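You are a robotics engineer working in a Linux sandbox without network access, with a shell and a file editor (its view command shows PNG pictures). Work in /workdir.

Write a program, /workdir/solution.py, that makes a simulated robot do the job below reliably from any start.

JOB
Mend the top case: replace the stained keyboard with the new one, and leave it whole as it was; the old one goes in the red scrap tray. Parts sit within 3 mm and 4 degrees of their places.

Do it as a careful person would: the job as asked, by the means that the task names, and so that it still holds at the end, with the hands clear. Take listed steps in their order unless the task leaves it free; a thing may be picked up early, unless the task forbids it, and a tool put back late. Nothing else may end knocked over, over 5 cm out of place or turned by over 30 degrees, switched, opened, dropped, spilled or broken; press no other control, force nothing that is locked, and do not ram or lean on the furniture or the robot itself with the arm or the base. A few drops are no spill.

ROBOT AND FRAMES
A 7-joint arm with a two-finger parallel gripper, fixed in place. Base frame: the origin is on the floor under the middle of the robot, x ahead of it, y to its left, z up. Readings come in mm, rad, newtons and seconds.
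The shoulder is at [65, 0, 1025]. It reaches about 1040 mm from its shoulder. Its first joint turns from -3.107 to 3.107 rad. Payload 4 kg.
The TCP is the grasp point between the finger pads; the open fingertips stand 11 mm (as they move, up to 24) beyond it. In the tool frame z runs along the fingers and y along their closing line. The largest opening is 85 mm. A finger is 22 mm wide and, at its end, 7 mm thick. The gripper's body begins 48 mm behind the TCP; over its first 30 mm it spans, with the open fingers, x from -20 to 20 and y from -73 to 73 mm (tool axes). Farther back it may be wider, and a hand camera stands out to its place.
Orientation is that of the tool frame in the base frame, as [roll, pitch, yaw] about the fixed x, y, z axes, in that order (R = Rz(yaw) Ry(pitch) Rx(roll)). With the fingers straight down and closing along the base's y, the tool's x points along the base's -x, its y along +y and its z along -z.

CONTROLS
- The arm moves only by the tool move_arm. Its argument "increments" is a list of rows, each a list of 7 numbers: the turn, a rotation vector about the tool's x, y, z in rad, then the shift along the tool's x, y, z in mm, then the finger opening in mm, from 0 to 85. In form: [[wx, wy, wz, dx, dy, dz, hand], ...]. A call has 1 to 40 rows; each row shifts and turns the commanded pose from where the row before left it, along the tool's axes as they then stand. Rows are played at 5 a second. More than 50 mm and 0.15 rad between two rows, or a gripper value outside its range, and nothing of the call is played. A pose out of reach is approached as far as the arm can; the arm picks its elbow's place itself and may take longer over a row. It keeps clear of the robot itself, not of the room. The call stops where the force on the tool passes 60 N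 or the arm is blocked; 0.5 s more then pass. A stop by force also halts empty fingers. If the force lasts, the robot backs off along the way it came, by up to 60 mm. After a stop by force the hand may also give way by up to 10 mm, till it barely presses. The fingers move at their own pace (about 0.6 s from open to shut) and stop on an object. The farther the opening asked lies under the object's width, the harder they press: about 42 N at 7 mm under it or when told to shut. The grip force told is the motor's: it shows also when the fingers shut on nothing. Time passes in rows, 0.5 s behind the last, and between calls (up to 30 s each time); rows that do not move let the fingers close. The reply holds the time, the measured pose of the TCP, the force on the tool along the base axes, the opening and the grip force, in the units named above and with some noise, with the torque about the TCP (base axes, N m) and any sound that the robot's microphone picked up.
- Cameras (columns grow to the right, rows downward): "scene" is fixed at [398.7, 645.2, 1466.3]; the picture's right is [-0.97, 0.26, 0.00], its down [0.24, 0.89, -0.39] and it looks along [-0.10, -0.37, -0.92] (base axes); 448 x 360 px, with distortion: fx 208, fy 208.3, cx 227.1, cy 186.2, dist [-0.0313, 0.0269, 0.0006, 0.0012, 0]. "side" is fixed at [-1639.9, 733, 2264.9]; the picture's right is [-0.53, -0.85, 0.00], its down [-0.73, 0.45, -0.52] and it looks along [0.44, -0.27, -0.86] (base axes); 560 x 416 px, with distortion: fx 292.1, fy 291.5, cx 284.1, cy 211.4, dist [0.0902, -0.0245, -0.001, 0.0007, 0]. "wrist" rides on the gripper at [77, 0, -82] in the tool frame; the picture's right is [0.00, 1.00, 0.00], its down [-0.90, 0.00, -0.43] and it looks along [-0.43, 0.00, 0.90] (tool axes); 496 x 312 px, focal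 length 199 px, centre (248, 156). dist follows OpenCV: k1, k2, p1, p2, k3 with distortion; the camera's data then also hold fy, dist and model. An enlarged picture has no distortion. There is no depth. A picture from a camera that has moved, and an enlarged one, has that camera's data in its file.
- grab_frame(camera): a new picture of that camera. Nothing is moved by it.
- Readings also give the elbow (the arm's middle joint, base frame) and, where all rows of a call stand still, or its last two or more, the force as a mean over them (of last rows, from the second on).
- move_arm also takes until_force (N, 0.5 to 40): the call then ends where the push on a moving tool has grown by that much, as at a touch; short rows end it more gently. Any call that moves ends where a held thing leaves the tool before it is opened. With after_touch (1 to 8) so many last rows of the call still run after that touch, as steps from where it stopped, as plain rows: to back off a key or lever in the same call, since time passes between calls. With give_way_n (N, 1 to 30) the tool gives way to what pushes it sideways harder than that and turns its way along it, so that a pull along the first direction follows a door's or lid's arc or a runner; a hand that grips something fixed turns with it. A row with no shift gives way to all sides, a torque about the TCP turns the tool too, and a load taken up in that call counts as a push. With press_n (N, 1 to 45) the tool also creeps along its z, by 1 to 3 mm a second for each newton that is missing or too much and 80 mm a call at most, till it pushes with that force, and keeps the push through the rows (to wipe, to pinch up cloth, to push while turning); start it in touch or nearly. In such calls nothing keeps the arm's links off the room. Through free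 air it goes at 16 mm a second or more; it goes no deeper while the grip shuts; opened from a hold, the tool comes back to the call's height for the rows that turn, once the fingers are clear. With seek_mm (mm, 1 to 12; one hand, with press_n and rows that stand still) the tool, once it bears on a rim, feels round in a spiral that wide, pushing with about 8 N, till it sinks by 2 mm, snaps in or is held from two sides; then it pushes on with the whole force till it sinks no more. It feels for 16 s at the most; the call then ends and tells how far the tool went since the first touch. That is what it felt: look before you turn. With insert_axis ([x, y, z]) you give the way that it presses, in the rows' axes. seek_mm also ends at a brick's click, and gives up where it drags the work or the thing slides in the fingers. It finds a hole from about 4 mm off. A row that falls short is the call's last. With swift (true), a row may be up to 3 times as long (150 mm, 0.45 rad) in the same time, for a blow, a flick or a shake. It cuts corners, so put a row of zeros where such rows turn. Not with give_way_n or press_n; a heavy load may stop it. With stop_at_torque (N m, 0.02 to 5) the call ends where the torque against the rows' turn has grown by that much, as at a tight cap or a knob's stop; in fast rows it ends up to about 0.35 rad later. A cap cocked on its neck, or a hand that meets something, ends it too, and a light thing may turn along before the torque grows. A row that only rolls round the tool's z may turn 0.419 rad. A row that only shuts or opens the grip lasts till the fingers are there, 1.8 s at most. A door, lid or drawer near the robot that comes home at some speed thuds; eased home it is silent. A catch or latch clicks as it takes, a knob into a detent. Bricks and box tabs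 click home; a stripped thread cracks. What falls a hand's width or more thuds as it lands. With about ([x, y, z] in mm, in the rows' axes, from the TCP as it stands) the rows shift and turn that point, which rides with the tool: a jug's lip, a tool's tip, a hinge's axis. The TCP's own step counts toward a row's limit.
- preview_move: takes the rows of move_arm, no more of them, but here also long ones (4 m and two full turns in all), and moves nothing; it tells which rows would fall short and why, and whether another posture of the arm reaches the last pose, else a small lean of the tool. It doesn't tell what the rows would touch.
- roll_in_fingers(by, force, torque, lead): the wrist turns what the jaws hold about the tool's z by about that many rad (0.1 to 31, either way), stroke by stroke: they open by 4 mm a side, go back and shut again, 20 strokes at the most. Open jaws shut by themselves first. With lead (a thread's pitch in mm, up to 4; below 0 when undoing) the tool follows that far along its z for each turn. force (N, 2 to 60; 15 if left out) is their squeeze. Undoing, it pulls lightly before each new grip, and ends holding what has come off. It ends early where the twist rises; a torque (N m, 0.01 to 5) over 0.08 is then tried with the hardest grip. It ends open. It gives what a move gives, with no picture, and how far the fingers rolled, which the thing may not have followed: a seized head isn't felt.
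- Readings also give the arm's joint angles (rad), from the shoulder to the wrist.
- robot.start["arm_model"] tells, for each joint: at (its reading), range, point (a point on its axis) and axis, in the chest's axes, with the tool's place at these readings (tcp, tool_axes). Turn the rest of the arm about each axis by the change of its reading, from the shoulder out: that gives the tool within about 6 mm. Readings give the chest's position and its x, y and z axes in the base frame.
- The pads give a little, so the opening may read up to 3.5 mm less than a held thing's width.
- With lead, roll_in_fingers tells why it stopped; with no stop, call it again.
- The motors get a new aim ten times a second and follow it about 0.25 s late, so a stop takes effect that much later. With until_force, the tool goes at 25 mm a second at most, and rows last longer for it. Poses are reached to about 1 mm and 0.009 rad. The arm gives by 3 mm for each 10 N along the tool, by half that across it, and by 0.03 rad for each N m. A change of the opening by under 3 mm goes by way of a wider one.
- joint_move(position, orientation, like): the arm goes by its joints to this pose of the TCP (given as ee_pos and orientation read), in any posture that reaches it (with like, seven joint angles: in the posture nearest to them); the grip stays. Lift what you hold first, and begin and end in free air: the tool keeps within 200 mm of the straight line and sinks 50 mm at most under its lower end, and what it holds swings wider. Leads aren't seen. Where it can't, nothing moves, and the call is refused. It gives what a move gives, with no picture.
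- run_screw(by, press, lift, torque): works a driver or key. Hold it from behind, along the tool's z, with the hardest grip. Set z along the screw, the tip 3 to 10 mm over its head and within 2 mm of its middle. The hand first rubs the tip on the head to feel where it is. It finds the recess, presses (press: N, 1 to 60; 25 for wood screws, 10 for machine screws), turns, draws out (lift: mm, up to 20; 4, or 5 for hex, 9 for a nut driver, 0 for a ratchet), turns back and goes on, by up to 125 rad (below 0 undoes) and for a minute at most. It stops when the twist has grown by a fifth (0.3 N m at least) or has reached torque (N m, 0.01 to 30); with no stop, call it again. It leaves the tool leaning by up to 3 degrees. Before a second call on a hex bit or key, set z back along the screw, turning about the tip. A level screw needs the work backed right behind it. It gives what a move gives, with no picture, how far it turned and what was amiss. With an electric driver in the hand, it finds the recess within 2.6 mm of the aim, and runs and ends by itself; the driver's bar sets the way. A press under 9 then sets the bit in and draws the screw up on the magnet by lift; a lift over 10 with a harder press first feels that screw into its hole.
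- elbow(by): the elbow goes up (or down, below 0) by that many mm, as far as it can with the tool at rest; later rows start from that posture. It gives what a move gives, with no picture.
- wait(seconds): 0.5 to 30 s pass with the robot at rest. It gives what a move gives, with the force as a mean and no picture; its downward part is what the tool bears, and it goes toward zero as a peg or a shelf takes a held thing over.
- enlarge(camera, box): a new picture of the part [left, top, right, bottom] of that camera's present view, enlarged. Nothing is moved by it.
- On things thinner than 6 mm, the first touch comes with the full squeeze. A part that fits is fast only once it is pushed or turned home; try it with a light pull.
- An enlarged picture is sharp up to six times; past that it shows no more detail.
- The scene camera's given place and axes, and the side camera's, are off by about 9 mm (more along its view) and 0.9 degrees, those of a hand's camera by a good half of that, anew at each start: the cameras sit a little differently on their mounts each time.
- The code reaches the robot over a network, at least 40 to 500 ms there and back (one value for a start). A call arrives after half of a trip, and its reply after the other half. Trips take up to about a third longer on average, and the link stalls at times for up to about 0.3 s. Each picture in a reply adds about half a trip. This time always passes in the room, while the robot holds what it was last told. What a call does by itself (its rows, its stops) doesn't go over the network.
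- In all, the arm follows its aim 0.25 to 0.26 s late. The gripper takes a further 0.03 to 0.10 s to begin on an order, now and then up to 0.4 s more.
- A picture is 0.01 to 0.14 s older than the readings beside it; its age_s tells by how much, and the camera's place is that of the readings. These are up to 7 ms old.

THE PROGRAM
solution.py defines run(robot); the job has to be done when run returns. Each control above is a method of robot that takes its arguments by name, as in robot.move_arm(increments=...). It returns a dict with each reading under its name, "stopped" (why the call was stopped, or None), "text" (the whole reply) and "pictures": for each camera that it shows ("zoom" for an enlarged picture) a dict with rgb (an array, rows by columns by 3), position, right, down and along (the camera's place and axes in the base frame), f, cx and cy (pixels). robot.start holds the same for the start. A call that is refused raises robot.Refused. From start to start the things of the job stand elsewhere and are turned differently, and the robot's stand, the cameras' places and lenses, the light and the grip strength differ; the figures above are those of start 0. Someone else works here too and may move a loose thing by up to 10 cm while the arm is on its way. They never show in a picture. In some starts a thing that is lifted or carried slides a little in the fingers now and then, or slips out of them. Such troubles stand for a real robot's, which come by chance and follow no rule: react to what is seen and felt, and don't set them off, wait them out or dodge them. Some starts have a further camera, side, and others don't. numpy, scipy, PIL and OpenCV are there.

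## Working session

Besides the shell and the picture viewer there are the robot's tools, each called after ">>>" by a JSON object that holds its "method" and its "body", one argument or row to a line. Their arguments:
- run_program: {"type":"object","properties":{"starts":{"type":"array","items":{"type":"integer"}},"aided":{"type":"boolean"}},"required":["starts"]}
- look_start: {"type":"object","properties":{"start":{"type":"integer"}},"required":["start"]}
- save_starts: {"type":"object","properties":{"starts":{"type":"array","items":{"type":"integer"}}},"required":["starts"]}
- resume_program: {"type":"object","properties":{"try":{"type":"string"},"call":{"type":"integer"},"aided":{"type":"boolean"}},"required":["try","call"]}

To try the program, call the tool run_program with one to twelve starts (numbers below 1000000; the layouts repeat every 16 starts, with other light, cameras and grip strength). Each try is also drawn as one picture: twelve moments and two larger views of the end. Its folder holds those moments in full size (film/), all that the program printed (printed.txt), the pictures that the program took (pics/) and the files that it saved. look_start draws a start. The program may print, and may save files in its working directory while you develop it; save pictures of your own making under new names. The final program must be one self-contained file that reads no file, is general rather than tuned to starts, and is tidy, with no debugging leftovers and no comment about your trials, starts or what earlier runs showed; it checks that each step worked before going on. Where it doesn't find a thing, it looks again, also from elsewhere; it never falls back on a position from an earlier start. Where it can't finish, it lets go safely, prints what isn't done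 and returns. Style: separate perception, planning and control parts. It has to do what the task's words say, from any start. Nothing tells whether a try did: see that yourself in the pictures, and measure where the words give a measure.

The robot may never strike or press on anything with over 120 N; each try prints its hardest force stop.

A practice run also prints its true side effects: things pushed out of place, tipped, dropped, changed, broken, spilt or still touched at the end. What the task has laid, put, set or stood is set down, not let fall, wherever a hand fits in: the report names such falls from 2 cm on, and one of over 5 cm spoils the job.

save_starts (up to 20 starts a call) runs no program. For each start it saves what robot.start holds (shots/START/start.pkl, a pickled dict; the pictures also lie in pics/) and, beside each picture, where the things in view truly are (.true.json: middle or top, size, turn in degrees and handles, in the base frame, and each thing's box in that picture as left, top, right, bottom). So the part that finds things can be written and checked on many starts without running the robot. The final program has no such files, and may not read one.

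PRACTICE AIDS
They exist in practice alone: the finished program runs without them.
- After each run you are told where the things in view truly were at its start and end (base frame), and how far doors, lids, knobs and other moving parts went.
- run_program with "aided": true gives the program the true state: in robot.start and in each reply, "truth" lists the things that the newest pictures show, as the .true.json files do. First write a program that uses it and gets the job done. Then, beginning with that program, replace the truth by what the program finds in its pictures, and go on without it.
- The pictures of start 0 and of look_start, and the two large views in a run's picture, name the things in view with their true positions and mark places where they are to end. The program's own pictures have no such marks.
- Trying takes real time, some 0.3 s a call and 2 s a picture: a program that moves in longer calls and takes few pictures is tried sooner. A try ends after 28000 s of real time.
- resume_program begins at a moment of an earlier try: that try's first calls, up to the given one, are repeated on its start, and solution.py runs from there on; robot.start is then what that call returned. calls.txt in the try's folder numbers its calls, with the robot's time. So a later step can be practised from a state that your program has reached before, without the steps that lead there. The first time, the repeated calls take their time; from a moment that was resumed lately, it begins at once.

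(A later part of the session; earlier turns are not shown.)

>>> {"method": "run_program", "body": {
  "starts": [0,1,2,3,4,5],
  "aided": true
}}

```text
start 0: the program ran to its end; ended at 636 s after 354 calls; force stops 0; side effects: none; picture: runs/015_start0/film.png
truly, at the start (base frame, mm): new keyboard middle [211.0, 672.0, 751.0], turned 46.0 degrees; backing plate middle [413.0, 470.0, 764.0], turned -45.0 degrees; steel bracket middle [305.0, 579.0, 765.0], turned -45.0 degrees; stained keyboard middle [413.0, 470.0, 764.0], turned -45.0 degrees; red scrap tray top [652.0, 277.0, 744.0], turned -42.0 degrees
truly, at the end (base frame, mm): new keyboard middle [414.0, 469.0, 764.0], turned -45.0 degrees; backing plate middle [414.0, 471.0, 764.0], turned -45.0 degrees; steel bracket middle [306.0, 579.0, 765.0], turned -45.0 degrees; retaining cap middle [266.0, 555.0, 767.0], turned -42.0 degrees; retaining cap middle [329.0, 617.0, 767.0], turned -45.0 degrees; retaining cap middle [498.0, 323.0, 766.0], turned -45.0 degrees; retaining cap middle [561.0, 386.0, 766.0], turned -45.0 degrees; stained keyboard middle [653.0, 277.0, 755.0], turned -132.0 degrees; red scrap tray top [652.0, 277.0, 744.0], turned -42.0 degrees; leaflet middle [596.0, 688.0, 873.0], turned -48.0 degrees; red scrap tray middle [652.0, 277.0, 752.0], turned -42.0 degrees
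truly, parts that move: brown mailer right inner wall turns from 90 (shut) to 0 (open) degrees: 0 at the start, 0 to 0 on the way, 0 at the end
      #292 t539 {'press_n': 20} tip [-164.03  -44.26   13.8 ] F [-3.31, -5.9, 16.64] w 12.1  ['heard: snap']
      #293 t541 {'press_n': 3} tip [-163.96  -44.16   13.9 ] F [-1.56, -0.74, 6.46] w 12.1  
  v66 cap 0.90 [0.29 0.66 0.03] [-145.71  -81.34   14.03] y-0.00 rp[ 0. -0.]
      #302 t551 {'until_force': 4} tip [-145.6   -82.04    4.8 ] F [0.0, -0.2, 0.3] w 28.4  
      #305 t556 {'until_force': 35} tip [-145.96  -80.84   19.9 ] F [0.0, -0.9, -0.2] w 12.7  
      #309 t563 {'until_force': 3} tip [-163.87   43.64   15.1 ] F [0.2, 1.6, 1.1] w 12.7 stopped in row 10: the force on the tool changed by as much  
      #310 t566 {'press_n': 20} tip [-163.87   44.13   13.6 ] F [-1.94, -4.89, 16.12] w 12.7  ['heard: snap']
      #311 t567 {'press_n': 3} tip [-163.82   44.04   13.6 ] F [-0.15, -0.3, 7.18] w 12.7  
  v67 cap 0.85 [-0.16  0.05  0.03] [145.84 -81.95  14.03] y-0.00 rp[ 0. -0.]
      #319 t578 {'until_force': 4} tip [146.23 -82.05   4.6 ] F [-0.1, -0.7, 0.7] w 28.3  
      #321 t582 {'until_force': 35} tip [145.66 -82.    18.8 ] F [-0.1, 0.3, -0.4] w 12.7  
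      #325 t589 {'until_force': 3} tip [164.28  43.39  12.7 ] F [-0.5, 0.4, 0.5] w 12.7 stopped in row 11: the force on the tool changed by as much  
      #326 t592 {'press_n': 20} tip [163.87  43.2   11.4 ] F [-7.26, -4.78, 16.91] w 12.7  ['heard: snap']
      #327 t593 {'press_n': 3} tip [163.8  43.2  11.4] F [-3.87, -1.38, 6.63] w 12.7  
  v68 cap 0.95 [-0.14  0.61  0.03] [107.86 -81.39  14.03] y-0.00 rp[ 0. -0.]
      #335 t603 {'until_force': 4} tip [108.82 -81.26   3.5 ] F [0.9, -0.1, 0.0] w 28.1  
      #338 t608 {'until_force': 35} tip [108.11 -81.07  20.  ] F [0.5, -0.4, -0.2] w 12.6  
      #343 t616 {'until_force': 3} tip [164.41 -43.94  14.1 ] F [0.1, 0.3, 0.5] w 12.6 stopped in row 10: the force on the tool changed by as much  
      #344 t618 {'press_n': 20} tip [164.16 -43.63  12.6 ] F [-4.76, -3.73, 17.29] w 12.6  ['heard: snap']
      #345 t620 {'press_n': 3} tip [164.19 -43.68  12.7 ] F [-1.56, -1.08, 5.92] w 12.6  
  v69 tray ('1.00', '[305.27  31.73  13.34] y92.58 rp[ 0. -0.]') [{'name': 'red scrap tray', 'top': [652.0, 277.0, 744.0], 'size': [146.0, 340.0], 'yaw': -42.0}] [651.35 276.6  763.04] y47.58 rp[ 0. -0.]
  v70 recognise 1.00 [305.64  32.66  -0.71] y-87.40 rp[-0.08 -0.07]
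  located stained keyboard [305.64  32.66  -0.71] y-87.40 rp[-0.08 -0.07] | true-est xy [0.7 0. ] yaw 0.4 tilt 0 z [744.0, 765.0]
The keyboard is replaced.
END clock 635.3 calls 354 views 71 cpu 60

start 1: the program ran to its end; ended at 649 s after 359 calls; force stops 0; side effects: none; picture: runs/015_start1/film.png
truly, at the start (base frame, mm): new keyboard middle [637.0, 397.0, 751.0], turned 173.0 degrees; backing plate middle [525.0, 90.0, 764.0], turned -90.0 degrees; steel bracket middle [525.0, 243.0, 765.0], turned -90.0 degrees; retaining cap middle [481.0, 254.0, 767.0], turned -90.0 degrees; retaining cap middle [569.0, 254.0, 767.0], turned -90.0 degrees; retaining cap middle [481.0, -74.0, 766.0], turned -90.0 degrees; retaining cap middle [569.0, -74.0, 766.0], turned -90.0 degrees; stained keyboard middle [525.0, 90.0, 764.0], turned -90.0 degrees; red scrap tray top [465.0, -233.0, 744.0], turned -92.0 degrees; leaflet middle [768.0, 44.0, 873.0], turned -88.0 degrees
truly, at the end (base frame, mm): new keyboard middle [524.0, 91.0, 764.0], turned -90.0 degrees; backing plate middle [525.0, 90.0, 764.0], turned -90.0 degrees; steel bracket middle [526.0, 243.0, 765.0], turned -90.0 degrees; retaining cap middle [481.0, 254.0, 767.0], turned -86.0 degrees; retaining cap middle [569.0, 254.0, 767.0], turned -90.0 degrees; retaining cap middle [481.0, -74.0, 766.0], turned -90.0 degrees; retaining cap middle [569.0, -74.0, 766.0], turned -90.0 degrees; stained keyboard middle [465.0, -234.0, 755.0], turned 178.0 degrees; red scrap tray top [465.0, -233.0, 744.0], turned -92.0 degrees; leaflet middle [768.0, 44.0, 873.0], turned -88.0 degrees; red scrap tray middle [465.0, -233.0, 752.0], turned -92.0 degrees
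truly, parts that move: brown mailer right inner wall turns from 90 (shut) to 0 (open) degrees: 0 at the start, 0 to 0 on the way, 0 at the end; brown mailer right lid wing turns from 90 (shut) to 0 (open) degrees: 0 at the start, 0 to 0 on the way, 0 at the end; brown mailer right back ear turns from 90 (shut) to 0 (open) degrees: 0 at the start, 0 to 0 on the way, 0 at the end; brown mailer right wall top turns from 90 (shut) to 0 (open) degrees: 0 at the start, 0 to 0 on the way, 0 at the end; brown mailer right outer wall turns from 90 (shut) to 0 (open) degrees: 0 at the start, 0 to 0 on the way, 0 at the end; brown mailer right front ear turns from 90 (shut) to 0 (open) degrees: -0 at the start, -0 to -0 on the way, -0 at the end
9 {'press_n': 20} tip [-163.95  -43.89   14.5 ] F [-3.65, -1.82, 17.4] w 12.5  ['heard: snap']
      #298 t551 {'press_n': 3} tip [-163.95  -43.89   14.6 ] F [0.05, 0.76, 5.81] w 12.5  
  v67 cap 1.00 [-0.23  0.58  0.01] [-146.23  -81.42   14.01] y-0.00 rp[ 0. -0.]
      #308 t563 {'until_force': 4} tip [-145.76  -81.8     5.3 ] F [-0.1, 0.5, 0.1] w 28.5  
      #310 t567 {'until_force': 35} tip [-146.16  -81.2    18.6 ] F [1.0, -1.2, -0.3] w 12.4  
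      #314 t574 {'until_force': 3} tip [-163.75   43.1    15.2 ] F [0.2, -0.1, 0.7] w 12.4 stopped in row 11: the force on the tool changed by as much  
      #315 t577 {'press_n': 20} tip [-163.87   42.94   13.7 ] F [-5.79, -2.8, 17.17] w 12.4  ['heard: snap']
      #316 t578 {'press_n': 3} tip [-163.85   42.9    13.8 ] F [-1.52, -0.59, 6.22] w 12.4  
  v68 cap 1.00 [ 0.09 -0.41  0.02] [146.09 -82.41  14.02] y-0.00 rp[ 0. -0.]
      #325 t591 {'until_force': 4} tip [145.82 -82.1    4.6 ] F [0.8, -0.5, 0.6] w 28.5  
      #327 t595 {'until_force': 35} tip [144.82 -82.7   18.  ] F [-1.1, -0.2, 0.5] w 12.5  
      #331 t602 {'until_force': 3} tip [163.68  42.59  12.7 ] F [1.4, -0.8, 1.4] w 12.5 stopped in row 9: the force on the tool changed by as much a 
      #332 t605 {'press_n': 20} tip [164.13  43.14  11.4 ] F [-4.06, -0.8, 17.4] w 12.5  ['heard: snap']
      #333 t606 {'press_n': 3} tip [164.08  43.09  11.4 ] F [0.6, -1.19, 5.45] w 12.5  
  v69 cap 1.00 [0.46 0.66 0.01] [108.46 -81.34  14.01] y-0.00 rp[ 0. -0.]
      #341 t617 {'until_force': 4} tip [107.57 -82.2    4.6 ] F [-0.6, 0.2, 0.3] w 28.5  
      #344 t621 {'until_force': 35} tip [107.87 -80.91  18.6 ] F [1.1, -1.0, 0.1] w 12.5  
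      #348 t628 {'until_force': 3} tip [163.32 -44.53  15.2 ] F [-2.0, -1.1, -0.9] w 12.5 stopped in row 9: the force on the tool changed by as much a 
      #349 t630 {'press_n': 20} tip [164.   -44.91  12.  ] F [-5.72, -3.27, 17.1] w 12.5  ['heard: snap']
      #350 t632 {'press_n': 3} tip [164.   -44.86  12.1 ] F [-2.26, -4.28, 5.39] w 12.5  
  v70 tray ('1.00', '[322.77 -60.26  13.56] y-91.93 rp[-0.   -0.01]') [{'name': 'red scrap tray', 'top': [465.0, -233.0, 744.0], 'size': [146.0, 340.0], 'yaw': -92.0}] [ 464.17 -232.76  763.26] y178.07 rp[-0.   -0.01]
  v71 recognise 1.00 [323.44 -59.71  -0.74] y-92.32 rp[-0.02 -0.14]
  located stained keyboard [323.44 -59.71  -0.74] y-92.32 rp[-0.02 -0.14] | true-est xy [ 0.3 -0.6] yaw 0.3 tilt 0 z [744.0, 765.0]
The keyboard is replaced.
END clock 648.9 calls 359 views 72 cpu 56

start 2: the program ran to its end; ended at 589 s after 363 calls; force stops 0; side effects: none; picture: runs/015_start2/film.png
truly, at the start (base frame, mm): new keyboard middle [192.0, 685.0, 751.0], turned -113.0 degrees; backing plate middle [449.0, 506.0, 764.0], turned -45.0 degrees; steel bracket middle [341.0, 614.0, 765.0], turned -45.0 degrees; retaining cap middle [534.0, 359.0, 766.0], turned -45.0 degrees; retaining cap middle [596.0, 421.0, 766.0], turned -45.0 degrees; stained keyboard middle [449.0, 506.0, 764.0], turned -45.0 degrees; red scrap tray top [624.0, 252.0, 744.0], turned -55.0 degrees
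truly, at the end (base frame, mm): new keyboard middle [449.0, 507.0, 764.0], turned -45.0 degrees; backing plate middle [449.0, 507.0, 764.0], turned -45.0 degrees; steel bracket middle [341.0, 614.0, 765.0], turned -45.0 degrees; retaining cap middle [302.0, 591.0, 767.0], turned -45.0 degrees; retaining cap middle [364.0, 653.0, 767.0], turned -44.0 degrees; retaining cap middle [534.0, 359.0, 766.0], turned -45.0 degrees; retaining cap middle [596.0, 421.0, 766.0], turned -45.0 degrees; stained keyboard middle [624.0, 252.0, 755.0], turned -145.0 degrees; red scrap tray top [624.0, 252.0, 744.0], turned -55.0 degrees; leaflet middle [662.0, 699.0, 873.0], turned -49.0 degrees; red scrap tray middle [624.0, 252.0, 752.0], turned -55.0 degrees
truly, parts that move: brown mailer right inner wall turns from 90 (shut) to 0 (open) degrees: 0 at the start, 0 to 0 on the way, 0 at the end; brown mailer right wall top turns from 90 (shut) to 0 (open) degrees: 0 at the start, 0 to 0 on the way, 0 at the end; brown mailer right outer wall turns from 90 (shut) to 0 (open) degrees: 0 at the start, 0 to 0 on the way, 0 at the end; brown mailer right back ear turns from 90 (shut) to 0 (open) degrees: 0 at the start, 0 to 0 on the way, 0 at the end; brown mailer right front ear turns from 90 (shut) to 0 (open) degrees: -0 at the start, -0 to -0 on the way, -0 at the end
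{'press_n': 20} tip [-163.55  -44.39   11.6 ] F [-2.93, -7.28, 15.64] w 12.5  ['heard: snap']
      #302 t501 {'press_n': 3} tip [-163.55  -44.47   11.7 ] F [-0.92, -2.56, 6.65] w 12.5  
  v66 cap 0.95 [-0.48 -0.59  0.04] [-146.48  -82.59   14.04] y0.00 rp[ 0. -0.]
      #310 t509 {'until_force': 4} tip [-146.29  -83.46    4.3 ] F [0.4, -0.7, -0.3] w 27.6  
      #313 t513 {'until_force': 35} tip [-146.71  -82.59   20.  ] F [-0.4, -0.3, 0.2] w 12.5  
      #317 t520 {'until_force': 3} tip [-164.18   43.55   15.2 ] F [-0.1, -0.7, 0.7] w 12.5 stopped in row 10: the force on the tool changed by as much  
      #318 t522 {'press_n': 20} tip [-163.59   45.08   11.6 ] F [-1.71, -7.87, 14.74] w 12.5  ['heard: snap']
      #319 t524 {'press_n': 3} tip [-163.5   45.1   11.6] F [-0.16, -4.03, 7.56] w 12.5  
  v67 cap 0.80 [-0.01  0.29  0.03] [145.99 -81.71  14.03] y0.00 rp[0. 0.]
      #327 t535 {'until_force': 4} tip [144.61 -81.81   5.3 ] F [-0.2, 1.2, 0.4] w 28.5  
      #330 t539 {'until_force': 35} tip [146.31 -81.5   20.3 ] F [-0.5, 0.4, 0.0] w 12.4  
      #336 t548 {'until_force': 3} tip [164.21  43.22  13.9 ] F [-0.6, -1.1, 0.1] w 12.4 stopped in row 11: the force on the tool changed by as much  
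      #337 t550 {'press_n': 20} tip [164.35  44.24  10.1 ] F [-4.99, -4.15, 15.29] w 12.4  ['heard: snap']
      #338 t552 {'press_n': 3} tip [164.35  44.19  10.1 ] F [-0.58, -0.92, 7.06] w 12.4  
  v68 cap 0.90 [-0.05 -0.04  0.04] [107.95 -82.04  14.04] y-0.00 rp[ 0. -0.]
      #346 t560 {'until_force': 4} tip [107.91 -82.66   5.3 ] F [-1.1, 0.1, 0.1] w 28.2  
      #348 t564 {'until_force': 35} tip [107.77 -82.8   20.9 ] F [0.6, -0.5, 0.3] w 12.5  
      #352 t570 {'until_force': 3} tip [164.64 -45.35  13.8 ] F [-0.5, 0.0, 0.0] w 12.5 stopped in row 11: the force on the tool changed by as much  
      #353 t572 {'press_n': 20} tip [164.45 -44.38  10.1 ] F [-4.79, -3.25, 16.06] w 12.5  ['heard: snap']
      #354 t574 {'press_n': 3} tip [164.45 -44.46  10.1 ] F [-1.03, -0.03, 6.0] w 12.5  
  v69 tray ('1.00', '[303.65 -56.45  13.6 ] y-100.46 rp[-0.   -0.01]') [{'name': 'red scrap tray', 'top': [624.0, 252.0, 744.0], 'size': [146.0, 340.0], 'yaw': -55.0}] [623.27 251.33 763.4 ] y-145.43 rp[-0.   -0.01]
  v70 recognise 1.00 [304.28 -56.07  -0.64] y-100.38 rp[-0.01 -0.25]
  located stained keyboard [304.28 -56.07  -0.64] y-100.38 rp[-0.01 -0.25] | true-est xy [0.  0.8] yaw 0.4 tilt 0 z [744.0, 765.0]
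The keyboard is replaced.
END clock 589.0 calls 363 views 71 cpu 59

start 3: the program ran to its end; ended at 860 s after 436 calls; force stops 0; side effects: none; picture: runs/015_start3/film.png
truly, at the start (base frame, mm): new keyboard middle [581.0, 305.0, 751.0], turned -9.0 degrees; backing plate middle [525.0, -10.0, 764.0], turned -90.0 degrees; steel bracket middle [525.0, 143.0, 765.0], turned -90.0 degrees; retaining cap middle [481.0, 154.0, 767.0], turned -90.0 degrees; retaining cap middle [569.0, 154.0, 767.0], turned -90.0 degrees; retaining cap middle [481.0, -174.0, 766.0], turned -90.0 degrees; retaining cap middle [569.0, -174.0, 766.0], turned -90.0 degrees; stained keyboard middle [525.0, -10.0, 764.0], turned -90.0 degrees; red scrap tray top [457.0, -316.0, 744.0], turned -94.0 degrees; red scrap tray middle [457.0, -316.0, 752.0], turned -94.0 degrees
truly, at the end (base frame, mm): new keyboard middle [526.0, -11.0, 764.0], turned -90.0 degrees; backing plate middle [526.0, -10.0, 764.0], turned -90.0 degrees; steel bracket middle [524.0, 143.0, 765.0], turned -90.0 degrees; retaining cap middle [481.0, 154.0, 767.0], turned -90.0 degrees; retaining cap middle [569.0, 154.0, 767.0], turned -90.0 degrees; retaining cap middle [481.0, -174.0, 766.0], turned -90.0 degrees; retaining cap middle [569.0, -174.0, 766.0], turned -92.0 degrees; stained keyboard middle [457.0, -315.0, 755.0], turned 176.0 degrees; red scrap tray top [457.0, -316.0, 744.0], turned -94.0 degrees; leaflet middle [793.0, -56.0, 873.0], turned -101.0 degrees; red scrap tray middle [457.0, -316.0, 752.0], turned -94.0 degrees
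truly, parts that move: brown mailer right inner wall turns from 90 (shut) to 0 (open) degrees: 0 at the start, 0 to 0 on the way, 0 at the end; brown mailer right wall top turns from 90 (shut) to 0 (open) degrees: 0 at the start, 0 to 0 on the way, 0 at the end; brown mailer right outer wall turns from 90 (shut) to 0 (open) degrees: 0 at the start, 0 to 0 on the way, 0 at the end; brown mailer right back ear turns from 90 (shut) to 0 (open) degrees: 0 at the start, 0 to 0 on the way, 0 at the end
 #370 t742 {'press_n': 20} tip [-163.82  -43.84   13.  ] F [-3.86, -2.99, 17.54] w 12.6  ['heard: snap']
      #371 t744 {'press_n': 3} tip [-163.82  -43.79   12.9 ] F [-0.45, -1.3, 5.59] w 12.6  
  v77 cap 0.90 [ 0.62 -0.44  0.03] [-145.38  -82.44   14.03] y-0.00 rp[ 0. -0.]
      #380 t756 {'until_force': 4} tip [-145.06  -82.63    3.9 ] F [1.0, -0.8, 0.2] w 28.0  
      #383 t761 {'until_force': 35} tip [-146.01  -82.23   19.7 ] F [-0.2, -0.1, 0.3] w 12.3  
      #389 t773 {'until_force': 3} tip [-163.61   44.01   15.6 ] F [-0.8, 0.3, -0.4] w 12.3 stopped in row 11: the force on the tool changed by as much  
      #390 t775 {'press_n': 20} tip [-163.91   44.25   14.1 ] F [-6.07, -0.94, 17.43] w 12.3  ['heard: snap']
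      #391 t777 {'press_n': 3} tip [-163.91   44.21   14.  ] F [-2.26, 0.59, 5.91] w 12.3  
  v78 cap 0.95 [-1.13 -0.22  0.03] [144.87 -82.22  14.03] y0.00 rp[ 0. -0.]
      #402 t795 {'until_force': 4} tip [145.04 -82.36   5.7 ] F [0.3, 0.2, 0.3] w 28.2  
      #404 t799 {'until_force': 35} tip [145.04 -81.76  19.1 ] F [-0.1, -0.5, 1.1] w 12.5  
      #408 t807 {'until_force': 3} tip [164.03  43.86  14.2 ] F [0.5, -0.6, 0.3] w 12.5 stopped in row 10: the force on the tool changed by as much  
      #409 t810 {'press_n': 20} tip [163.93  43.51  12.9 ] F [-7.12, 2.36, 17.06] w 12.5  ['heard: snap']
      #410 t812 {'press_n': 3} tip [163.93  43.56  12.9 ] F [-2.17, 0.74, 5.67] w 12.5  
  v79 cap 0.95 [0.93 0.11 0.03] [108.93 -81.89  14.03] y-0.00 rp[0. 0.]
      #418 t823 {'until_force': 4} tip [108.97 -83.46   5.9 ] F [1.2, 0.4, -0.7] w 28.5  
      #421 t829 {'until_force': 35} tip [107.97 -81.41  19.5 ] F [-0.1, -0.7, 0.1] w 12.6  
      #425 t836 {'until_force': 3} tip [163.63 -44.47  13.5 ] F [0.5, -0.2, 0.2] w 12.6 stopped in row 10: the force on the tool changed by as much  
      #426 t839 {'press_n': 20} tip [164.04 -44.19  12.2 ] F [-3.59, 0.58, 17.25] w 12.6  ['heard: snap']
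      #427 t841 {'press_n': 3} tip [163.98 -44.24  12.2 ] F [0.02, -1.49, 5.42] w 12.6  
  v80 tray ('1.00', '[305.36 -67.71  13.95] y-93.82 rp[-0.  0.]') [{'name': 'red scrap tray', 'top': [457.0, -316.0, 744.0], 'size': [146.0, 340.0], 'yaw': -94.0}] [ 456.96 -315.32  763.85] y176.14 rp[-0.  0.]
  v81 recognise 1.00 [305.54 -67.58  -0.85] y-94.02 rp[ 0.05 -0.11]
  located stained keyboard [305.54 -67.58  -0.85] y-94.02 rp[ 0.05 -0.11] | true-est xy [-0.1  0.5] yaw 0.1 tilt 0 z [744.0, 765.0]
The keyboard is replaced.
END clock 859.0 calls 436 views 82 cpu 65

start 4: the program ran to its end; ended at 685 s after 419 calls; force stops 0; side effects: none; picture: runs/015_start4/film.png
truly, at the start (base frame, mm): new keyboard middle [171.0, 660.0, 751.0], turned -118.0 degrees; backing plate middle [414.0, 470.0, 764.0], turned -45.0 degrees; steel bracket middle [305.0, 578.0, 765.0], turned -45.0 degrees; retaining cap middle [267.0, 555.0, 767.0], turned -45.0 degrees; retaining cap middle [329.0, 617.0, 767.0], turned -45.0 degrees; retaining cap middle [499.0, 323.0, 766.0], turned -45.0 degrees; retaining cap middle [561.0, 385.0, 766.0], turned -45.0 degrees; stained keyboard middle [414.0, 470.0, 764.0], turned -45.0 degrees; red scrap tray top [607.0, 206.0, 744.0], turned -50.0 degrees; red scrap tray middle [607.0, 206.0, 752.0], turned -50.0 degrees; leaflet middle [627.0, 636.0, 873.0], turned -41.0 degrees
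truly, at the end (base frame, mm): new keyboard middle [415.0, 470.0, 764.0], turned -45.0 degrees; backing plate middle [413.0, 470.0, 764.0], turned -45.0 degrees; steel bracket middle [305.0, 578.0, 765.0], turned -45.0 degrees; retaining cap middle [267.0, 555.0, 767.0], turned -45.0 degrees; retaining cap middle [329.0, 617.0, 767.0], turned -45.0 degrees; retaining cap middle [499.0, 323.0, 766.0], turned -45.0 degrees; retaining cap middle [561.0, 385.0, 766.0], turned -45.0 degrees; stained keyboard middle [608.0, 207.0, 755.0], turned -140.0 degrees; red scrap tray top [608.0, 206.0, 744.0], turned -50.0 degrees; leaflet middle [627.0, 636.0, 873.0], turned -41.0 degrees; red scrap tray middle [608.0, 206.0, 752.0], turned -50.0 degrees
truly, parts that move: brown mailer right inner wall turns from 90 (shut) to 0 (open) degrees: 0 at the start, 0 to 0 on the way, 0 at the end; brown mailer right wall top turns from 90 (shut) to 0 (open) degrees: 0 at the start, 0 to 0 on the way, 0 at the end; brown mailer right outer wall turns from 90 (shut) to 0 (open) degrees: 0 at the start, 0 to 0 on the way, 0 at the end; brown mailer right back ear turns from 90 (shut) to 0 (open) degrees: 0 at the start, 0 to 0 on the way, 0 at the end; brown mailer right lid wing turns from 90 (shut) to 0 (open) degrees: 0 at the start, 0 to 0 on the way, 0 at the end
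9 {'press_n': 20} tip [-164.06  -43.53   11.8 ] F [0.32, -4.82, 15.5] w 12.5  ['heard: snap']
      #348 t580 {'press_n': 3} tip [-163.99  -43.51   11.8 ] F [2.31, -0.8, 6.3] w 12.5  
  v69 cap 1.00 [-1.05  2.65  0.02] [-147.05  -79.35   14.02] y-0.00 rp[ 0. -0.]
      #356 t590 {'until_force': 4} tip [-148.52  -78.48    7.1 ] F [0.5, 0.6, 0.0] w 27.5  
      #360 t595 {'until_force': 35} tip [-147.23  -80.24   18.6 ] F [0.2, 0.2, 0.0] w 12.7  
      #365 t603 {'until_force': 3} tip [-164.19   43.18   14.3 ] F [0.6, 0.4, 0.2] w 12.7 stopped in row 10: the force on the tool changed by as much  
      #366 t606 {'press_n': 20} tip [-163.95   44.22   11.9 ] F [-1.52, -7.13, 15.99] w 12.7  ['heard: snap']
      #367 t607 {'press_n': 3} tip [-163.95   44.29   11.9 ] F [0.08, -2.79, 6.96] w 12.7  
  v70 cap 1.00 [ 0.27 -0.15  0.03] [146.27 -82.15  14.03] y-0.00 rp[ 0. -0.]
      #379 t623 {'until_force': 4} tip [144.79 -82.65   4.3 ] F [-1.0, -0.5, -0.1] w 27.7  
      #382 t627 {'until_force': 35} tip [147.19 -79.68  18.7 ] F [0.1, -0.8, -0.1] w 12.3  
      #386 t635 {'until_force': 3} tip [163.66  43.77  12.8 ] F [-0.1, -1.3, -0.1] w 12.3 stopped in row 11: the force on the tool changed by as much  
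      #387 t637 {'press_n': 20} tip [164.2   44.03  10.1 ] F [-5.17, -6.25, 16.18] w 12.3  ['heard: snap']
      #388 t639 {'press_n': 3} tip [164.27  44.06  10.1 ] F [-0.95, -3.45, 6.49] w 12.3  
  v71 cap 1.00 [-1.44  0.77  0.03] [106.56 -81.23  14.03] y-0.00 rp[ 0. -0.]
      #400 t653 {'until_force': 4} tip [106.6  -81.66   4.  ] F [-0.9, 0.3, 1.4] w 27.5  
      #402 t656 {'until_force': 35} tip [106.46 -81.09  18.5 ] F [0.7, -0.4, -0.2] w 12.6  
      #408 t665 {'until_force': 3} tip [164.39 -44.99  12.6 ] F [0.0, 0.3, 0.6] w 12.6 stopped in row 10: the force on the tool changed by as much  
      #409 t667 {'press_n': 20} tip [164.11 -44.61  10.5 ] F [-4.3, -2.62, 16.81] w 12.6  ['heard: snap']
      #410 t668 {'press_n': 3} tip [164.13 -44.61  10.4 ] F [-0.65, 0.67, 5.71] w 12.6  
  v72 tray ('1.00', '[323.4  -49.55  13.61] y-94.68 rp[-0.    0.01]') [{'name': 'red scrap tray', 'top': [608.0, 206.0, 744.0], 'size': [146.0, 340.0], 'yaw': -50.0}] [607.94 207.21 763.31] y-139.65 rp[-0.    0.01]
  v73 recognise 1.00 [323.91 -48.82  -0.69] y-94.81 rp[-0.09  0.07]
  located stained keyboard [323.91 -48.82  -0.69] y-94.81 rp[-0.09  0.07] | true-est xy [-0.8 -0.4] yaw -0.2 tilt 0 z [744.0, 765.0]
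The keyboard is replaced.
END clock 684.3 calls 419 views 74 cpu 43

start 5: the program ran to its end; ended at 605 s after 353 calls; force stops 0; side effects: none; picture: runs/015_start5/film.png
truly, at the start (base frame, mm): new keyboard middle [534.0, 358.0, 751.0], turned 180.0 degrees; backing plate middle [525.0, 40.0, 764.0], turned -90.0 degrees; steel bracket middle [525.0, 193.0, 765.0], turned -90.0 degrees; retaining cap middle [481.0, 204.0, 767.0], turned -90.0 degrees; retaining cap middle [569.0, 204.0, 767.0], turned -90.0 degrees; retaining cap middle [481.0, -124.0, 766.0], turned -90.0 degrees; retaining cap middle [569.0, -124.0, 766.0], turned -90.0 degrees; stained keyboard middle [525.0, 40.0, 764.0], turned -90.0 degrees; red scrap tray top [465.0, -303.0, 744.0], turned -85.0 degrees; address label middle [555.0, 560.0, 815.0], turned -90.0 degrees; label feeder middle [581.0, 560.0, 777.0], turned -90.0 degrees
truly, at the end (base frame, mm): new keyboard middle [525.0, 40.0, 764.0], turned -90.0 degrees; backing plate middle [525.0, 40.0, 764.0], turned -90.0 degrees; steel bracket middle [525.0, 193.0, 765.0], turned -90.0 degrees; retaining cap middle [446.0, -3.0, 758.0], turned -91.0 degrees; retaining cap middle [569.0, -124.0, 766.0], turned -90.0 degrees; stained keyboard middle [466.0, -303.0, 755.0], turned -175.0 degrees; red scrap tray top [465.0, -303.0, 744.0], turned -85.0 degrees; red scrap tray middle [465.0, -303.0, 752.0], turned -85.0 degrees; leaflet middle [793.0, -58.0, 873.0], turned -80.0 degrees
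truly, parts that move: brown mailer right inner wall turns from 90 (shut) to 0 (open) degrees: 0 at the start, 0 to 0 on the way, 0 at the end; brown mailer right back ear turns from 90 (shut) to 0 (open) degrees: 0 at the start, 0 to 0 on the way, 0 at the end; brown mailer right outer wall turns from 90 (shut) to 0 (open) degrees: 0 at the start, 0 to 0 on the way, 0 at the end; brown mailer right lid wing turns from 90 (shut) to 0 (open) degrees: 0 at the start, 0 to 0 on the way, 0 at the end; brown mailer right front ear turns from 90 (shut) to 0 (open) degrees: -0 at the start, -0 to -0 on the way, -0 at the end
   11.51] F [-0.4, 0.5, 1.7] w 24.0 stopped in row 7: the force on the tool changed by as much a 
      #287 t496 {'press_n': 3.0} tip [-145.98    1.01   11.31] F [-0.36, -0.59, 2.75] w 24.0  
  v65 recognise 1.00 [-152.79    0.16   10.63] y89.56 rp[ 0.91 -0.61]
  located bracket [-152.79    0.16   10.63] y89.56 rp[ 0.91 -0.61] | true-est xy [-0.1 -0.5] yaw 0.4 tilt 0 z [760.0, 771.0]
  v66 cap 1.00 [1.23 1.04 0.03] [-106.77  -80.96   14.03] y-0.00 rp[ 0. -0.]
      #297 t515 {'until_force': 4} tip [-106.21  -82.16    4.  ] F [0.0, 0.2, -1.6] w 28.2  
      #300 t520 {'until_force': 35} tip [-107.33  -80.61   19.5 ] F [-0.4, -0.8, -0.2] w 12.3  
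      #306 t530 {'until_force': 3} tip [-163.83  -44.81   15.7 ] F [0.6, 0.6, 0.6] w 12.3 stopped in row 10: the force on the tool changed by as much  
      #307 t532 {'press_n': 20} tip [-164.4   -44.54   13.9 ] F [-3.57, -1.26, 17.02] w 12.3  ['heard: snap']
      #308 t534 {'press_n': 3} tip [-164.4   -44.54   13.9 ] F [0.48, 0.45, 5.01] w 12.3  
  v67 cap 0.90 [-0.45  0.12  0.01] [-146.45  -81.88   14.01] y0.00 rp[0. 0.]
      #316 t544 {'until_force': 4} tip [-147.61  -81.09    5.9 ] F [0.2, 0.3, 0.1] w 28.6  
      #319 t548 {'until_force': 35} tip [-146.71  -82.09   18.8 ] F [0.6, 0.1, 0.0] w 12.3  
      #323 t556 {'until_force': 3} tip [-164.5    43.36   14.9 ] F [0.5, 0.6, 0.6] w 12.3 stopped in row 10: the force on the tool changed by as much  
      #324 t559 {'press_n': 20} tip [-164.1    43.66   13.1 ] F [-6.02, -2.5, 17.2] w 12.3  ['heard: snap']
      #325 t560 {'press_n': 3} tip [-164.1    43.61   13.1 ] F [-1.89, -0.85, 5.89] w 12.3  
  v68 cap 0.95 [0.18 1.53 0.03] [146.18 -80.47  14.03] y-0.00 rp[ 0. -0.]
      #334 t573 {'until_force': 4} tip [145.99 -79.26   4.8 ] F [0.8, 0.0, 0.4] w 28.2  
      #337 t578 {'until_force': 35} tip [146.49 -80.83  19.  ] F [-0.9, -0.3, -0.1] w 12.3  
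      #342 t587 {'until_force': 3} tip [164.2   43.24  14.3 ] F [-0.8, -0.2, -0.2] w 12.3 stopped in row 10: the force on the tool changed by as much  
      #343 t589 {'press_n': 20} tip [163.72  43.42  13.  ] F [-5.81, 1.48, 17.14] w 12.3  ['heard: snap']
      #344 t591 {'press_n': 3} tip [163.7   43.49  13.  ] F [-1.92, 0.61, 5.86] w 12.3  
  v69 cap 0.00 [0. 0. 0.] [108. -82.  14.] y0.00 rp[0. 0.]
Stopped, because the near right cap was not found. Not done: refit caps, inspect.
      #353 t605 {'until_force': 15} tip [109.04 -81.55 116.8 ] F [-0.2, 0.5, -0.3] w 24.5  
END clock 604.7 calls 353 views 69 cpu 15
```

```bash
cd /workdir; cat > dev/brief.sh <<'EOF'
#!/bin/sh
# brief.sh dir : log without the routine guarded calls
f=/workdir/runs/$1/log.txt; [ -f $f ] || f=/workdir/runs/$1/printed.txt
grep -v "^      #" $f | sed "s/ \+/ /g; s/stained keyboard/old/; s/new keyboard/new/; s/\[{'name.*//" | cut -c1-175
EOF
chmod +x dev/brief.sh; dev/brief.sh 015_start3 | sed -n '1,200p' | grep -v "cap \|holder" ; echo; dev/brief.sh 015_start4 | grep -i "slip\|False\|lower\|SHORT"
```

```text
 cal [524.87 -9.91 748.83] y-90.00 rp[0. 0.] sup 0.96 corr [-8.54 -4.61 4.03] [-4.73 0.65 0.99] | true-est xy [ 0.1 -0.1] yaw 0.0 tilt 0 z [758.0, 770.0]
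 cal [524.93 -10.02 749.9 ] y-90.05 rp[0. 0.] sup 0.79 corr [-10.16 -4.69 5.01] [-4.7 0.33 -0.02] | true-est xy [0.1 0. ] yaw 0.0 tilt 0 z [758.0, 770.0]
 grasp (array([ 0., -0., -1.]), array([1., 0., 0.]), '[ 104. -123. 4.5] y180.00 rp[0. 0.]')
 v23 pick bracket True [-153. 0. 10.8] y90.00 rp[0. 0.]
 v24 gauge bracket True sup 1.00 handle [-0.19 -0.13 25.09] x [1000. -0. 4.] y [ -0. -1000. -0.] | true-est xy [-0.3 0.3] yaw 0.1 tilt 0 z [782.0, 793.0]
 v25 gauge bracket True sup 1.00 handle [-0.19 -0.13 25.15] x [1000. -0. 2.] y [ -0. -1000. -0.] | true-est xy [0. 0.2] yaw 0.1 tilt 0 z [781.0, 793.0]
 v26 gauge bracket True sup 0.78 handle [-0.64 0.09 23.94] x [1000. -3. 23.] y [ -3. -1000. -1.] | true-est xy [0.6 0.8] yaw -0.0 tilt 1 z [781.0, 793.0]
 lower bracket 2.17 [0.12 0.09 2.17] y0.11 rp[0.13 0.03]
 v27 gauge bracket True sup 0.78 handle [-0.65 0.15 23.93] x [1000. -5. 27.] y [ -5. -1000. -1.] | true-est xy [-0.5 0.6] yaw -0.2 tilt 1 z [774.0, 789.0]
 lower bracket 2.19 [-0.11 -0.62 2.19] y0.21 rp[0.26 0.21]
 v28 gauge bracket True sup 0.81 handle [-0.57 0.17 23.63] x [1000. -6. 30.] y [ -6. -1000. -2.] | true-est xy [ 0.2 -0.1] yaw -0.2 tilt 1 z [775.0, 789.0]
 lower bracket 3.07 [-1.36 -0.04 3.07] y0.27 rp[ 0.04 -0.27]
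 v29 gauge bracket True sup 0.78 handle [-0.67 0.23 23.92] x [999. -6. 31.] y [ -6. -1000. -2.] | true-est xy [-0.3 0.3] yaw -0.2 tilt 2 z [774.0, 790.0]
 v30 gauge bracket True sup 0.78 handle [-0.67 0.23 24.1 ] x [1000. -6. 29.] y [ -6. -1000. -2.] | true-est xy [0.1 0.3] yaw 0.0 tilt 2 z [779.0, 794.0]
 v31 gauge bracket True sup 1.00 handle [-0.17 -0.01 24.75] x [1000. -3. 13.] y [ -3. -1000. -2.] | true-est xy [-0.1 0.1] yaw 0.2 tilt 2 z [780.0, 795.0]
 lower bracket 0.35 [-0.3 0.49 0.35] y-0.19 rp[0.03 0.53]
 v32 recognise 0.91 [-153.77 -0.47 10.91] y89.66 rp[-2.09 -0.42]
 located bracket [-153.77 -0.47 10.91] y89.66 rp[-2.09 -0.42] | true-est xy [ 0.4 -0.8] yaw 0.4 tilt 0 z [760.0, 771.0]
 grasp (array([ 0., -0., -1.]), array([1., 0., 0.]), '[ 104. -123. 4.5] y180.00 rp[0. 0.]')
 v33 pick bracket True [-154.04 -0.1 11.26] y89.40 rp[-2.09 -0.42]
 v34 gauge bracket True sup 0.96 handle [ 0.62 -0.34 25.64] x [1000. -4. 12.] y [ -4. -1000. 0.] | true-est xy [ 0.2 -0.5] yaw -0.5 tilt 0 z [782.0, 793.0]
 v35 gauge bracket True sup 1.00 handle [ 0.59 -0.42 25.84] x [1000. -1. 7.] y [ -1. -1000. 0.] | true-est xy [-0.3 -0.7] yaw -0.3 tilt 2 z [780.0, 793.0]
 v36 gauge bracket True sup 0.70 handle [ 0.15 -0.08 25.07] x [1000. -5. 27.] y [ -5. -1000. 0.] | true-est xy [0.4 0.2] yaw 0.2 tilt 1 z [781.0, 793.0]
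 lower bracket 0.31 [-0.02 -0.87 0.31] y0.13 rp[-0.21 0.55]
 v37 recognise 0.89 [ 103.69 -122.83 5. ] y179.74 rp[-0.19 -0.21]
 located bracket [ 103.69 -122.83 5. ] y179.74 rp[-0.19 -0.21] | true-est xy [-0. 0.6] yaw 0.3 tilt 0 z [753.0, 764.0]
 grasp (array([ 0., -0., -1.]), array([1., 0., 0.]), '[ -0. -224. -8.5] y-0.00 rp[0. 0.]')
 v38 plain True [ -0. -211. -8.5] y-0.00 rp[0. 0.]
 grasp (array([ 0., -0., -1.]), array([1., 0., 0.]), '[ -0. -224. -8.5] y-0.00 rp[0. 0.]')
 v38 pick plate True [0. 0. 9.7] y-0.00 rp[0. 0.]
 v39 gauge plate True sup 1.00 handle [ 0.32 0.46 24.68] x [1000. -1. -6.] y [ -1. -1000. -7.] | true-est xy [ 0.1 -0.3] yaw -0.1 tilt 0 z [782.0, 793.0]
 v40 gauge plate True sup 1.00 handle [ 0.31 0.52 24.58] x [1000. -1. -6.] y [ -1. -1000. -10.] | true-est xy [0.3 0.2] yaw -0.1 tilt 0 z [780.0, 794.0]
 v41 gauge plate True sup 1.00 handle [ 0.52 0.38 24.47] x [1000. -0. -2.] y [ -0. -1000. -4.] | true-est xy [0.3 0.6] yaw -0.0 tilt 0 z [779.0, 793.0]
 lower plate 0.18 [-0.2 -0.45 0.18] y0.06 rp[ 0.11 -0.1 ]
 v42 recognise 0.90 [ 0.02 -225.29 -9.83] y-0.23 rp[1.96 0.26]
 located plate [ 0.02 -225.29 -9.83] y-0.23 rp[1.96 0.26] | true-est xy [ 1.4 -0.2] yaw 0.3 tilt 0 z [740.0, 751.0]
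 v44 recognise 1.00 [-315.14 55.71 -4.66] y81.26 rp[ 0.05 -0.05]
 v45 recognise 1.00 [-315.13 55.73 -4.67] y81.25 rp[ 0.13 -0.05]
 located new [-315.13 55.73 -4.67] y81.25 rp[ 0.13 -0.05] | true-est xy [ 0.1 -0.1] yaw -0.2 tilt 0 z [740.0, 761.0]
 v46 tray ('1.00', '[305.45 -67.79 13.59] y-93.73 rp[-0. 0.]') 
 v47 tray ('1.00', '[305.44 -67.77 13.63] y-93.79 rp[-0. -0.]') 
 grasp (array([ 0., 0., -1.]), array([-1., 0., 0.]), '[305.44 -67.77 -0.97] y-93.79 rp[-0. -0.]')
 v47 pick old True [0. 0. 8.1] y-0.00 rp[0. 0.]
 v48 gauge old True sup 1.00 handle [ 0.45 -0.03 24.77] x [-1000. 2. 3.] y [ 2. 1000. -2.] | true-est xy [-0.1 -0.9] yaw 0.2 tilt 0 z [782.0, 803.0]
 v49 gauge old True sup 1.00 handle [ 0.45 -0.03 24.8 ] x [-1000. 2. 3.] y [ 2. 1000. -2.] | true-est xy [ 0. -0.3] yaw 0.1 tilt 0 z [780.0, 802.0]
 v50 gauge old True sup 1.00 handle [ 0.46 -0.04 24.81] x [-1000. 2. 3.] y [ 2. 1000. -3.] | true-est xy [ 0.4 -0.6] yaw 0.1 tilt 1 z [778.0, 802.0]
 v51 gauge old True sup 1.00 handle [ 0.42 -0.03 24.82] x [-1000. 2. 3.] y [ 2. 1000. -3.] | true-est xy [0.2 0.3] yaw 0.4 tilt 0 z [783.0, 805.0]
 v52 gauge old True sup 1.00 handle [ 0.4 0.02 24.89] x [-1000. 2. 2.] y [ 2. 1000. -3.] | true-est xy [0. 0.3] yaw -0.1 tilt 0 z [781.0, 803.0]
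 lower old 0.35 [-0.44 -0.02 0.35] y-0.08 rp[0.2 0.01]
 v53 tray ('1.00', '[305.2 -67.79 13.77] y-93.76 rp[-0. -0.]') 
 v54 recognise 1.00 [305.37 -67.31 -0.78] y-94.03 rp[-0.03 -0.09]
 located old [305.37 -67.31 -0.78] y-94.03 rp[-0.03 -0.09] | true-est xy [-0.4 0.3] yaw 0.1 tilt 0 z [744.0, 765.0]
 v55 recognise 1.00 [-315.11 55.63 -4.79] y81.24 rp[ 0.12 -0. ]
 located new [-315.11 55.63 -4.79] y81.24 rp[ 0.12 -0. ] | true-est xy [ 0.2 -0. ] yaw -0.2 tilt 0 z [740.0, 761.0]
 grasp (array([ 0., -0., -1.]), array([1., 0., 0.]), '[0. 0. 8.4] y-0.00 rp[0. 0.]')
 v56 pick new True [-315.03 55.85 -4.85] y81.22 rp[ 0.13 -0. ]
 v57 gauge new True sup 1.00 handle [ 1.03 0.19 25.22] x [1000. -1. 1.] y [ -1. -1000. -1.] | true-est xy [0.2 0.6] yaw -0.0 tilt 0 z [781.0, 803.0]
 v58 gauge new True sup 1.00 handle [ 1.04 0.21 25.26] x [1000. -1. 1.] y [ -1. -1000. -1.] | true-est xy [ 0.1 -0.2] yaw -0.0 tilt 0 z [780.0, 803.0]
 v59 gauge new True sup 1.00 handle [ 1.02 0.22 25.27] x [1000. 0. 1.] y [ 0. -1000. -1.] | true-est xy [-0.3 -0.4] yaw 0.5 tilt 1 z [779.0, 802.0]
 v60 gauge new True sup 1.00 handle [ 1.01 0.21 25.35] x [1000. 1. -0.] y [ 1. -1000. -2.] | true-est xy [0.7 0.5] yaw 0.0 tilt 0 z [781.0, 803.0]
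 v61 gauge new True sup 1.00 handle [ 1. 0.23 25.47] x [1000. 1. -1.] y [ 1. -1000. -3.] | true-est xy [-0.2 0.1] yaw -0.2 tilt 0 z [780.0, 802.0]
 v62 gauge new True sup 1.00 handle [ 1. 0.21 25.45] x [1000. 1. -1.] y [ 1. -1000. -2.] | true-est xy [-0.2 0. ] yaw 0.3 tilt 0 z [782.0, 804.0]
 lower new -0.00 [ 0.63 0.58 -0. ] y-0.20 rp[0.15 0.08]
 v63 recognise 1.00 [0.51 0.53 8.24] y-0.12 rp[0.03 0.02]
 located new [0.51 0.53 8.24] y-0.12 rp[0.03 0.02] | true-est xy [ 0.5 -0.5] yaw 0.2 tilt 0 z [753.0, 774.0]
 v64 recognise 0.90 [ -1.77 -224.61 -8.9 ] y0.18 rp[ 0.75 -0.86]
 located plate [ -1.77 -224.61 -8.9 ] y0.18 rp[ 0.75 -0.86] | true-est xy [ 0.7 -1.9] yaw -0.1 tilt 0 z [740.0, 751.0]
 grasp (array([ 0., -0., -1.]), array([1., 0., 0.]), '[0. 0. 9.9] y-0.00 rp[0. 0.]')
 v65 pick plate True [ 0.25 -224.65 -9.02] y-0.23 rp[ 0.77 -0.83]
 v66 gauge plate True sup 0.87 handle [ 0.21 0.38 25.27] x [1000. 0. 18.] y [ -0. -1000. 9.] | true-est xy [0.2 0. ] yaw -0.0 tilt 0 z [781.0, 793.0]
 v67 gauge plate True sup 1.00 handle [ 0.21 0.36 25.28] x [1000. 0. 18.] y [ -0. -1000. 9.] | true-est xy [ 0.4 -0.6] yaw 0.0 tilt 0 z [780.0, 794.0]
 v68 gauge plate True sup 1.00 handle [ 0.11 0.43 25.4 ] x [1000. -0. 16.] y [ -0. -1000. 4.] | true-est xy [0.8 0.5] yaw -0.0 tilt 0 z [780.0, 791.0]
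 lower plate -0.33 [ 0.31 0.18 -0.33] y0.05 rp[ 0.07 -0.02]
 v69 recognise 0.95 [0.65 0.68 9.5 ] y-0.02 rp[0.24 0.1 ]
 located plate [0.65 0.68 9.5 ] y-0.02 rp[0.24 0.1 ] | true-est xy [0.4 0.7] yaw 0.1 tilt 0 z [758.0, 770.0]
 v70 recognise 0.91 [ 104.07 -122.63 4.85] y179.79 rp[ 0.19 -0.77]
 located bracket [ 104.07 -122.63 4.85] y179.79 rp[ 0.19 -0.77] | true-est xy [-0.2 1. ] yaw 0.3 tilt 0 z [753.0, 764.0]
 grasp (array([ 0., -0., -1.]), array([1., 0., 0.]), '[-153. 0. 11.4] y90.00 rp[0. 0.]')
 v71 pick bracket True [ 103.41 -122.46 3.83] y179.99 rp[ 0.19 -0.76]
 v72 gauge bracket True sup 0.78 handle [-0.22 0.08 23.95] x [999. -2. 35.] y [ -2. -1000. -0.] | true-est xy [-0.5 0.7] yaw -0.2 tilt 0 z [780.0, 791.0]
 v73 gauge bracket True sup 0.85 handle [-0.31 0.1 23.72] x [999. -3. 43.] y [ -3. -1000. -1.] | true-est xy [ 0.1 -0.1] yaw -0.2 tilt 1 z [779.0, 793.0]
 v74 gauge bracket True sup 1.00 handle [ 0.07 -0.11 24.88] x [1000. 0. 19.] y [ 0. -1000. -1.] | true-est xy [-0.1 0.1] yaw 0.1 tilt 2 z [779.0, 794.0]
 lower bracket -0.18 [-0.57 0.41 -0.18] y-0.09 rp[-0. 0.15]
 v75 recognise 0.88 [-154.45 -0.41 10.92] y89.73 rp[-1.7 0.5]
 located bracket [-154.45 -0.41 10.92] y89.73 rp[-1.7 0.5] | true-est xy [-0.7 -1.4] yaw 0.3 tilt 0 z [760.0, 771.0]
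 v80 tray ('1.00', '[305.36 -67.71 13.95] y-93.82 rp[-0. 0.]') 
 v81 recognise 1.00 [305.54 -67.58 -0.85] y-94.02 rp[ 0.05 -0.11]
 located old [305.54 -67.58 -0.85] y-94.02 rp[ 0.05 -0.11] | true-est xy [-0.1 0.5] yaw 0.1 tilt 0 z [744.0, 765.0]
The keyboard is replaced.
END clock 859.0 calls 436 views 82 cpu 65

 lower bracket 0.53 [-0.45 0.35 0.53] y0.20 rp[ 0.23 -0.06]
 v29 gauge plate False sup 0.23 handle [ 0. 0. 25.5] x [-1000. 0. 0.] y [ 0. 1000. 0.] | true-est xy [-0.6 -0.4] yaw -0.1 tilt 0 z [758.0, 770.0]
The plate has slipped out of the fingers.
 lower plate 0.14 [-1.39 -0.72 0.14] y0.17 rp[ 0.09 -0.27]
 lower old 0.22 [-0.45 0.66 0.22] y-0.07 rp[0.13 0.02]
 lower new 0.00 [0.44 0.61 0. ] y0.08 rp[0.01 0.16]
 lower plate -0.43 [ 0.5 -1.5 -0.43] y0.08 rp[ 0.06 -0.56]
 lower bracket -0.82 [-0.12 0.57 -0.82] y-0.08 rp[0.06 0.32]
```

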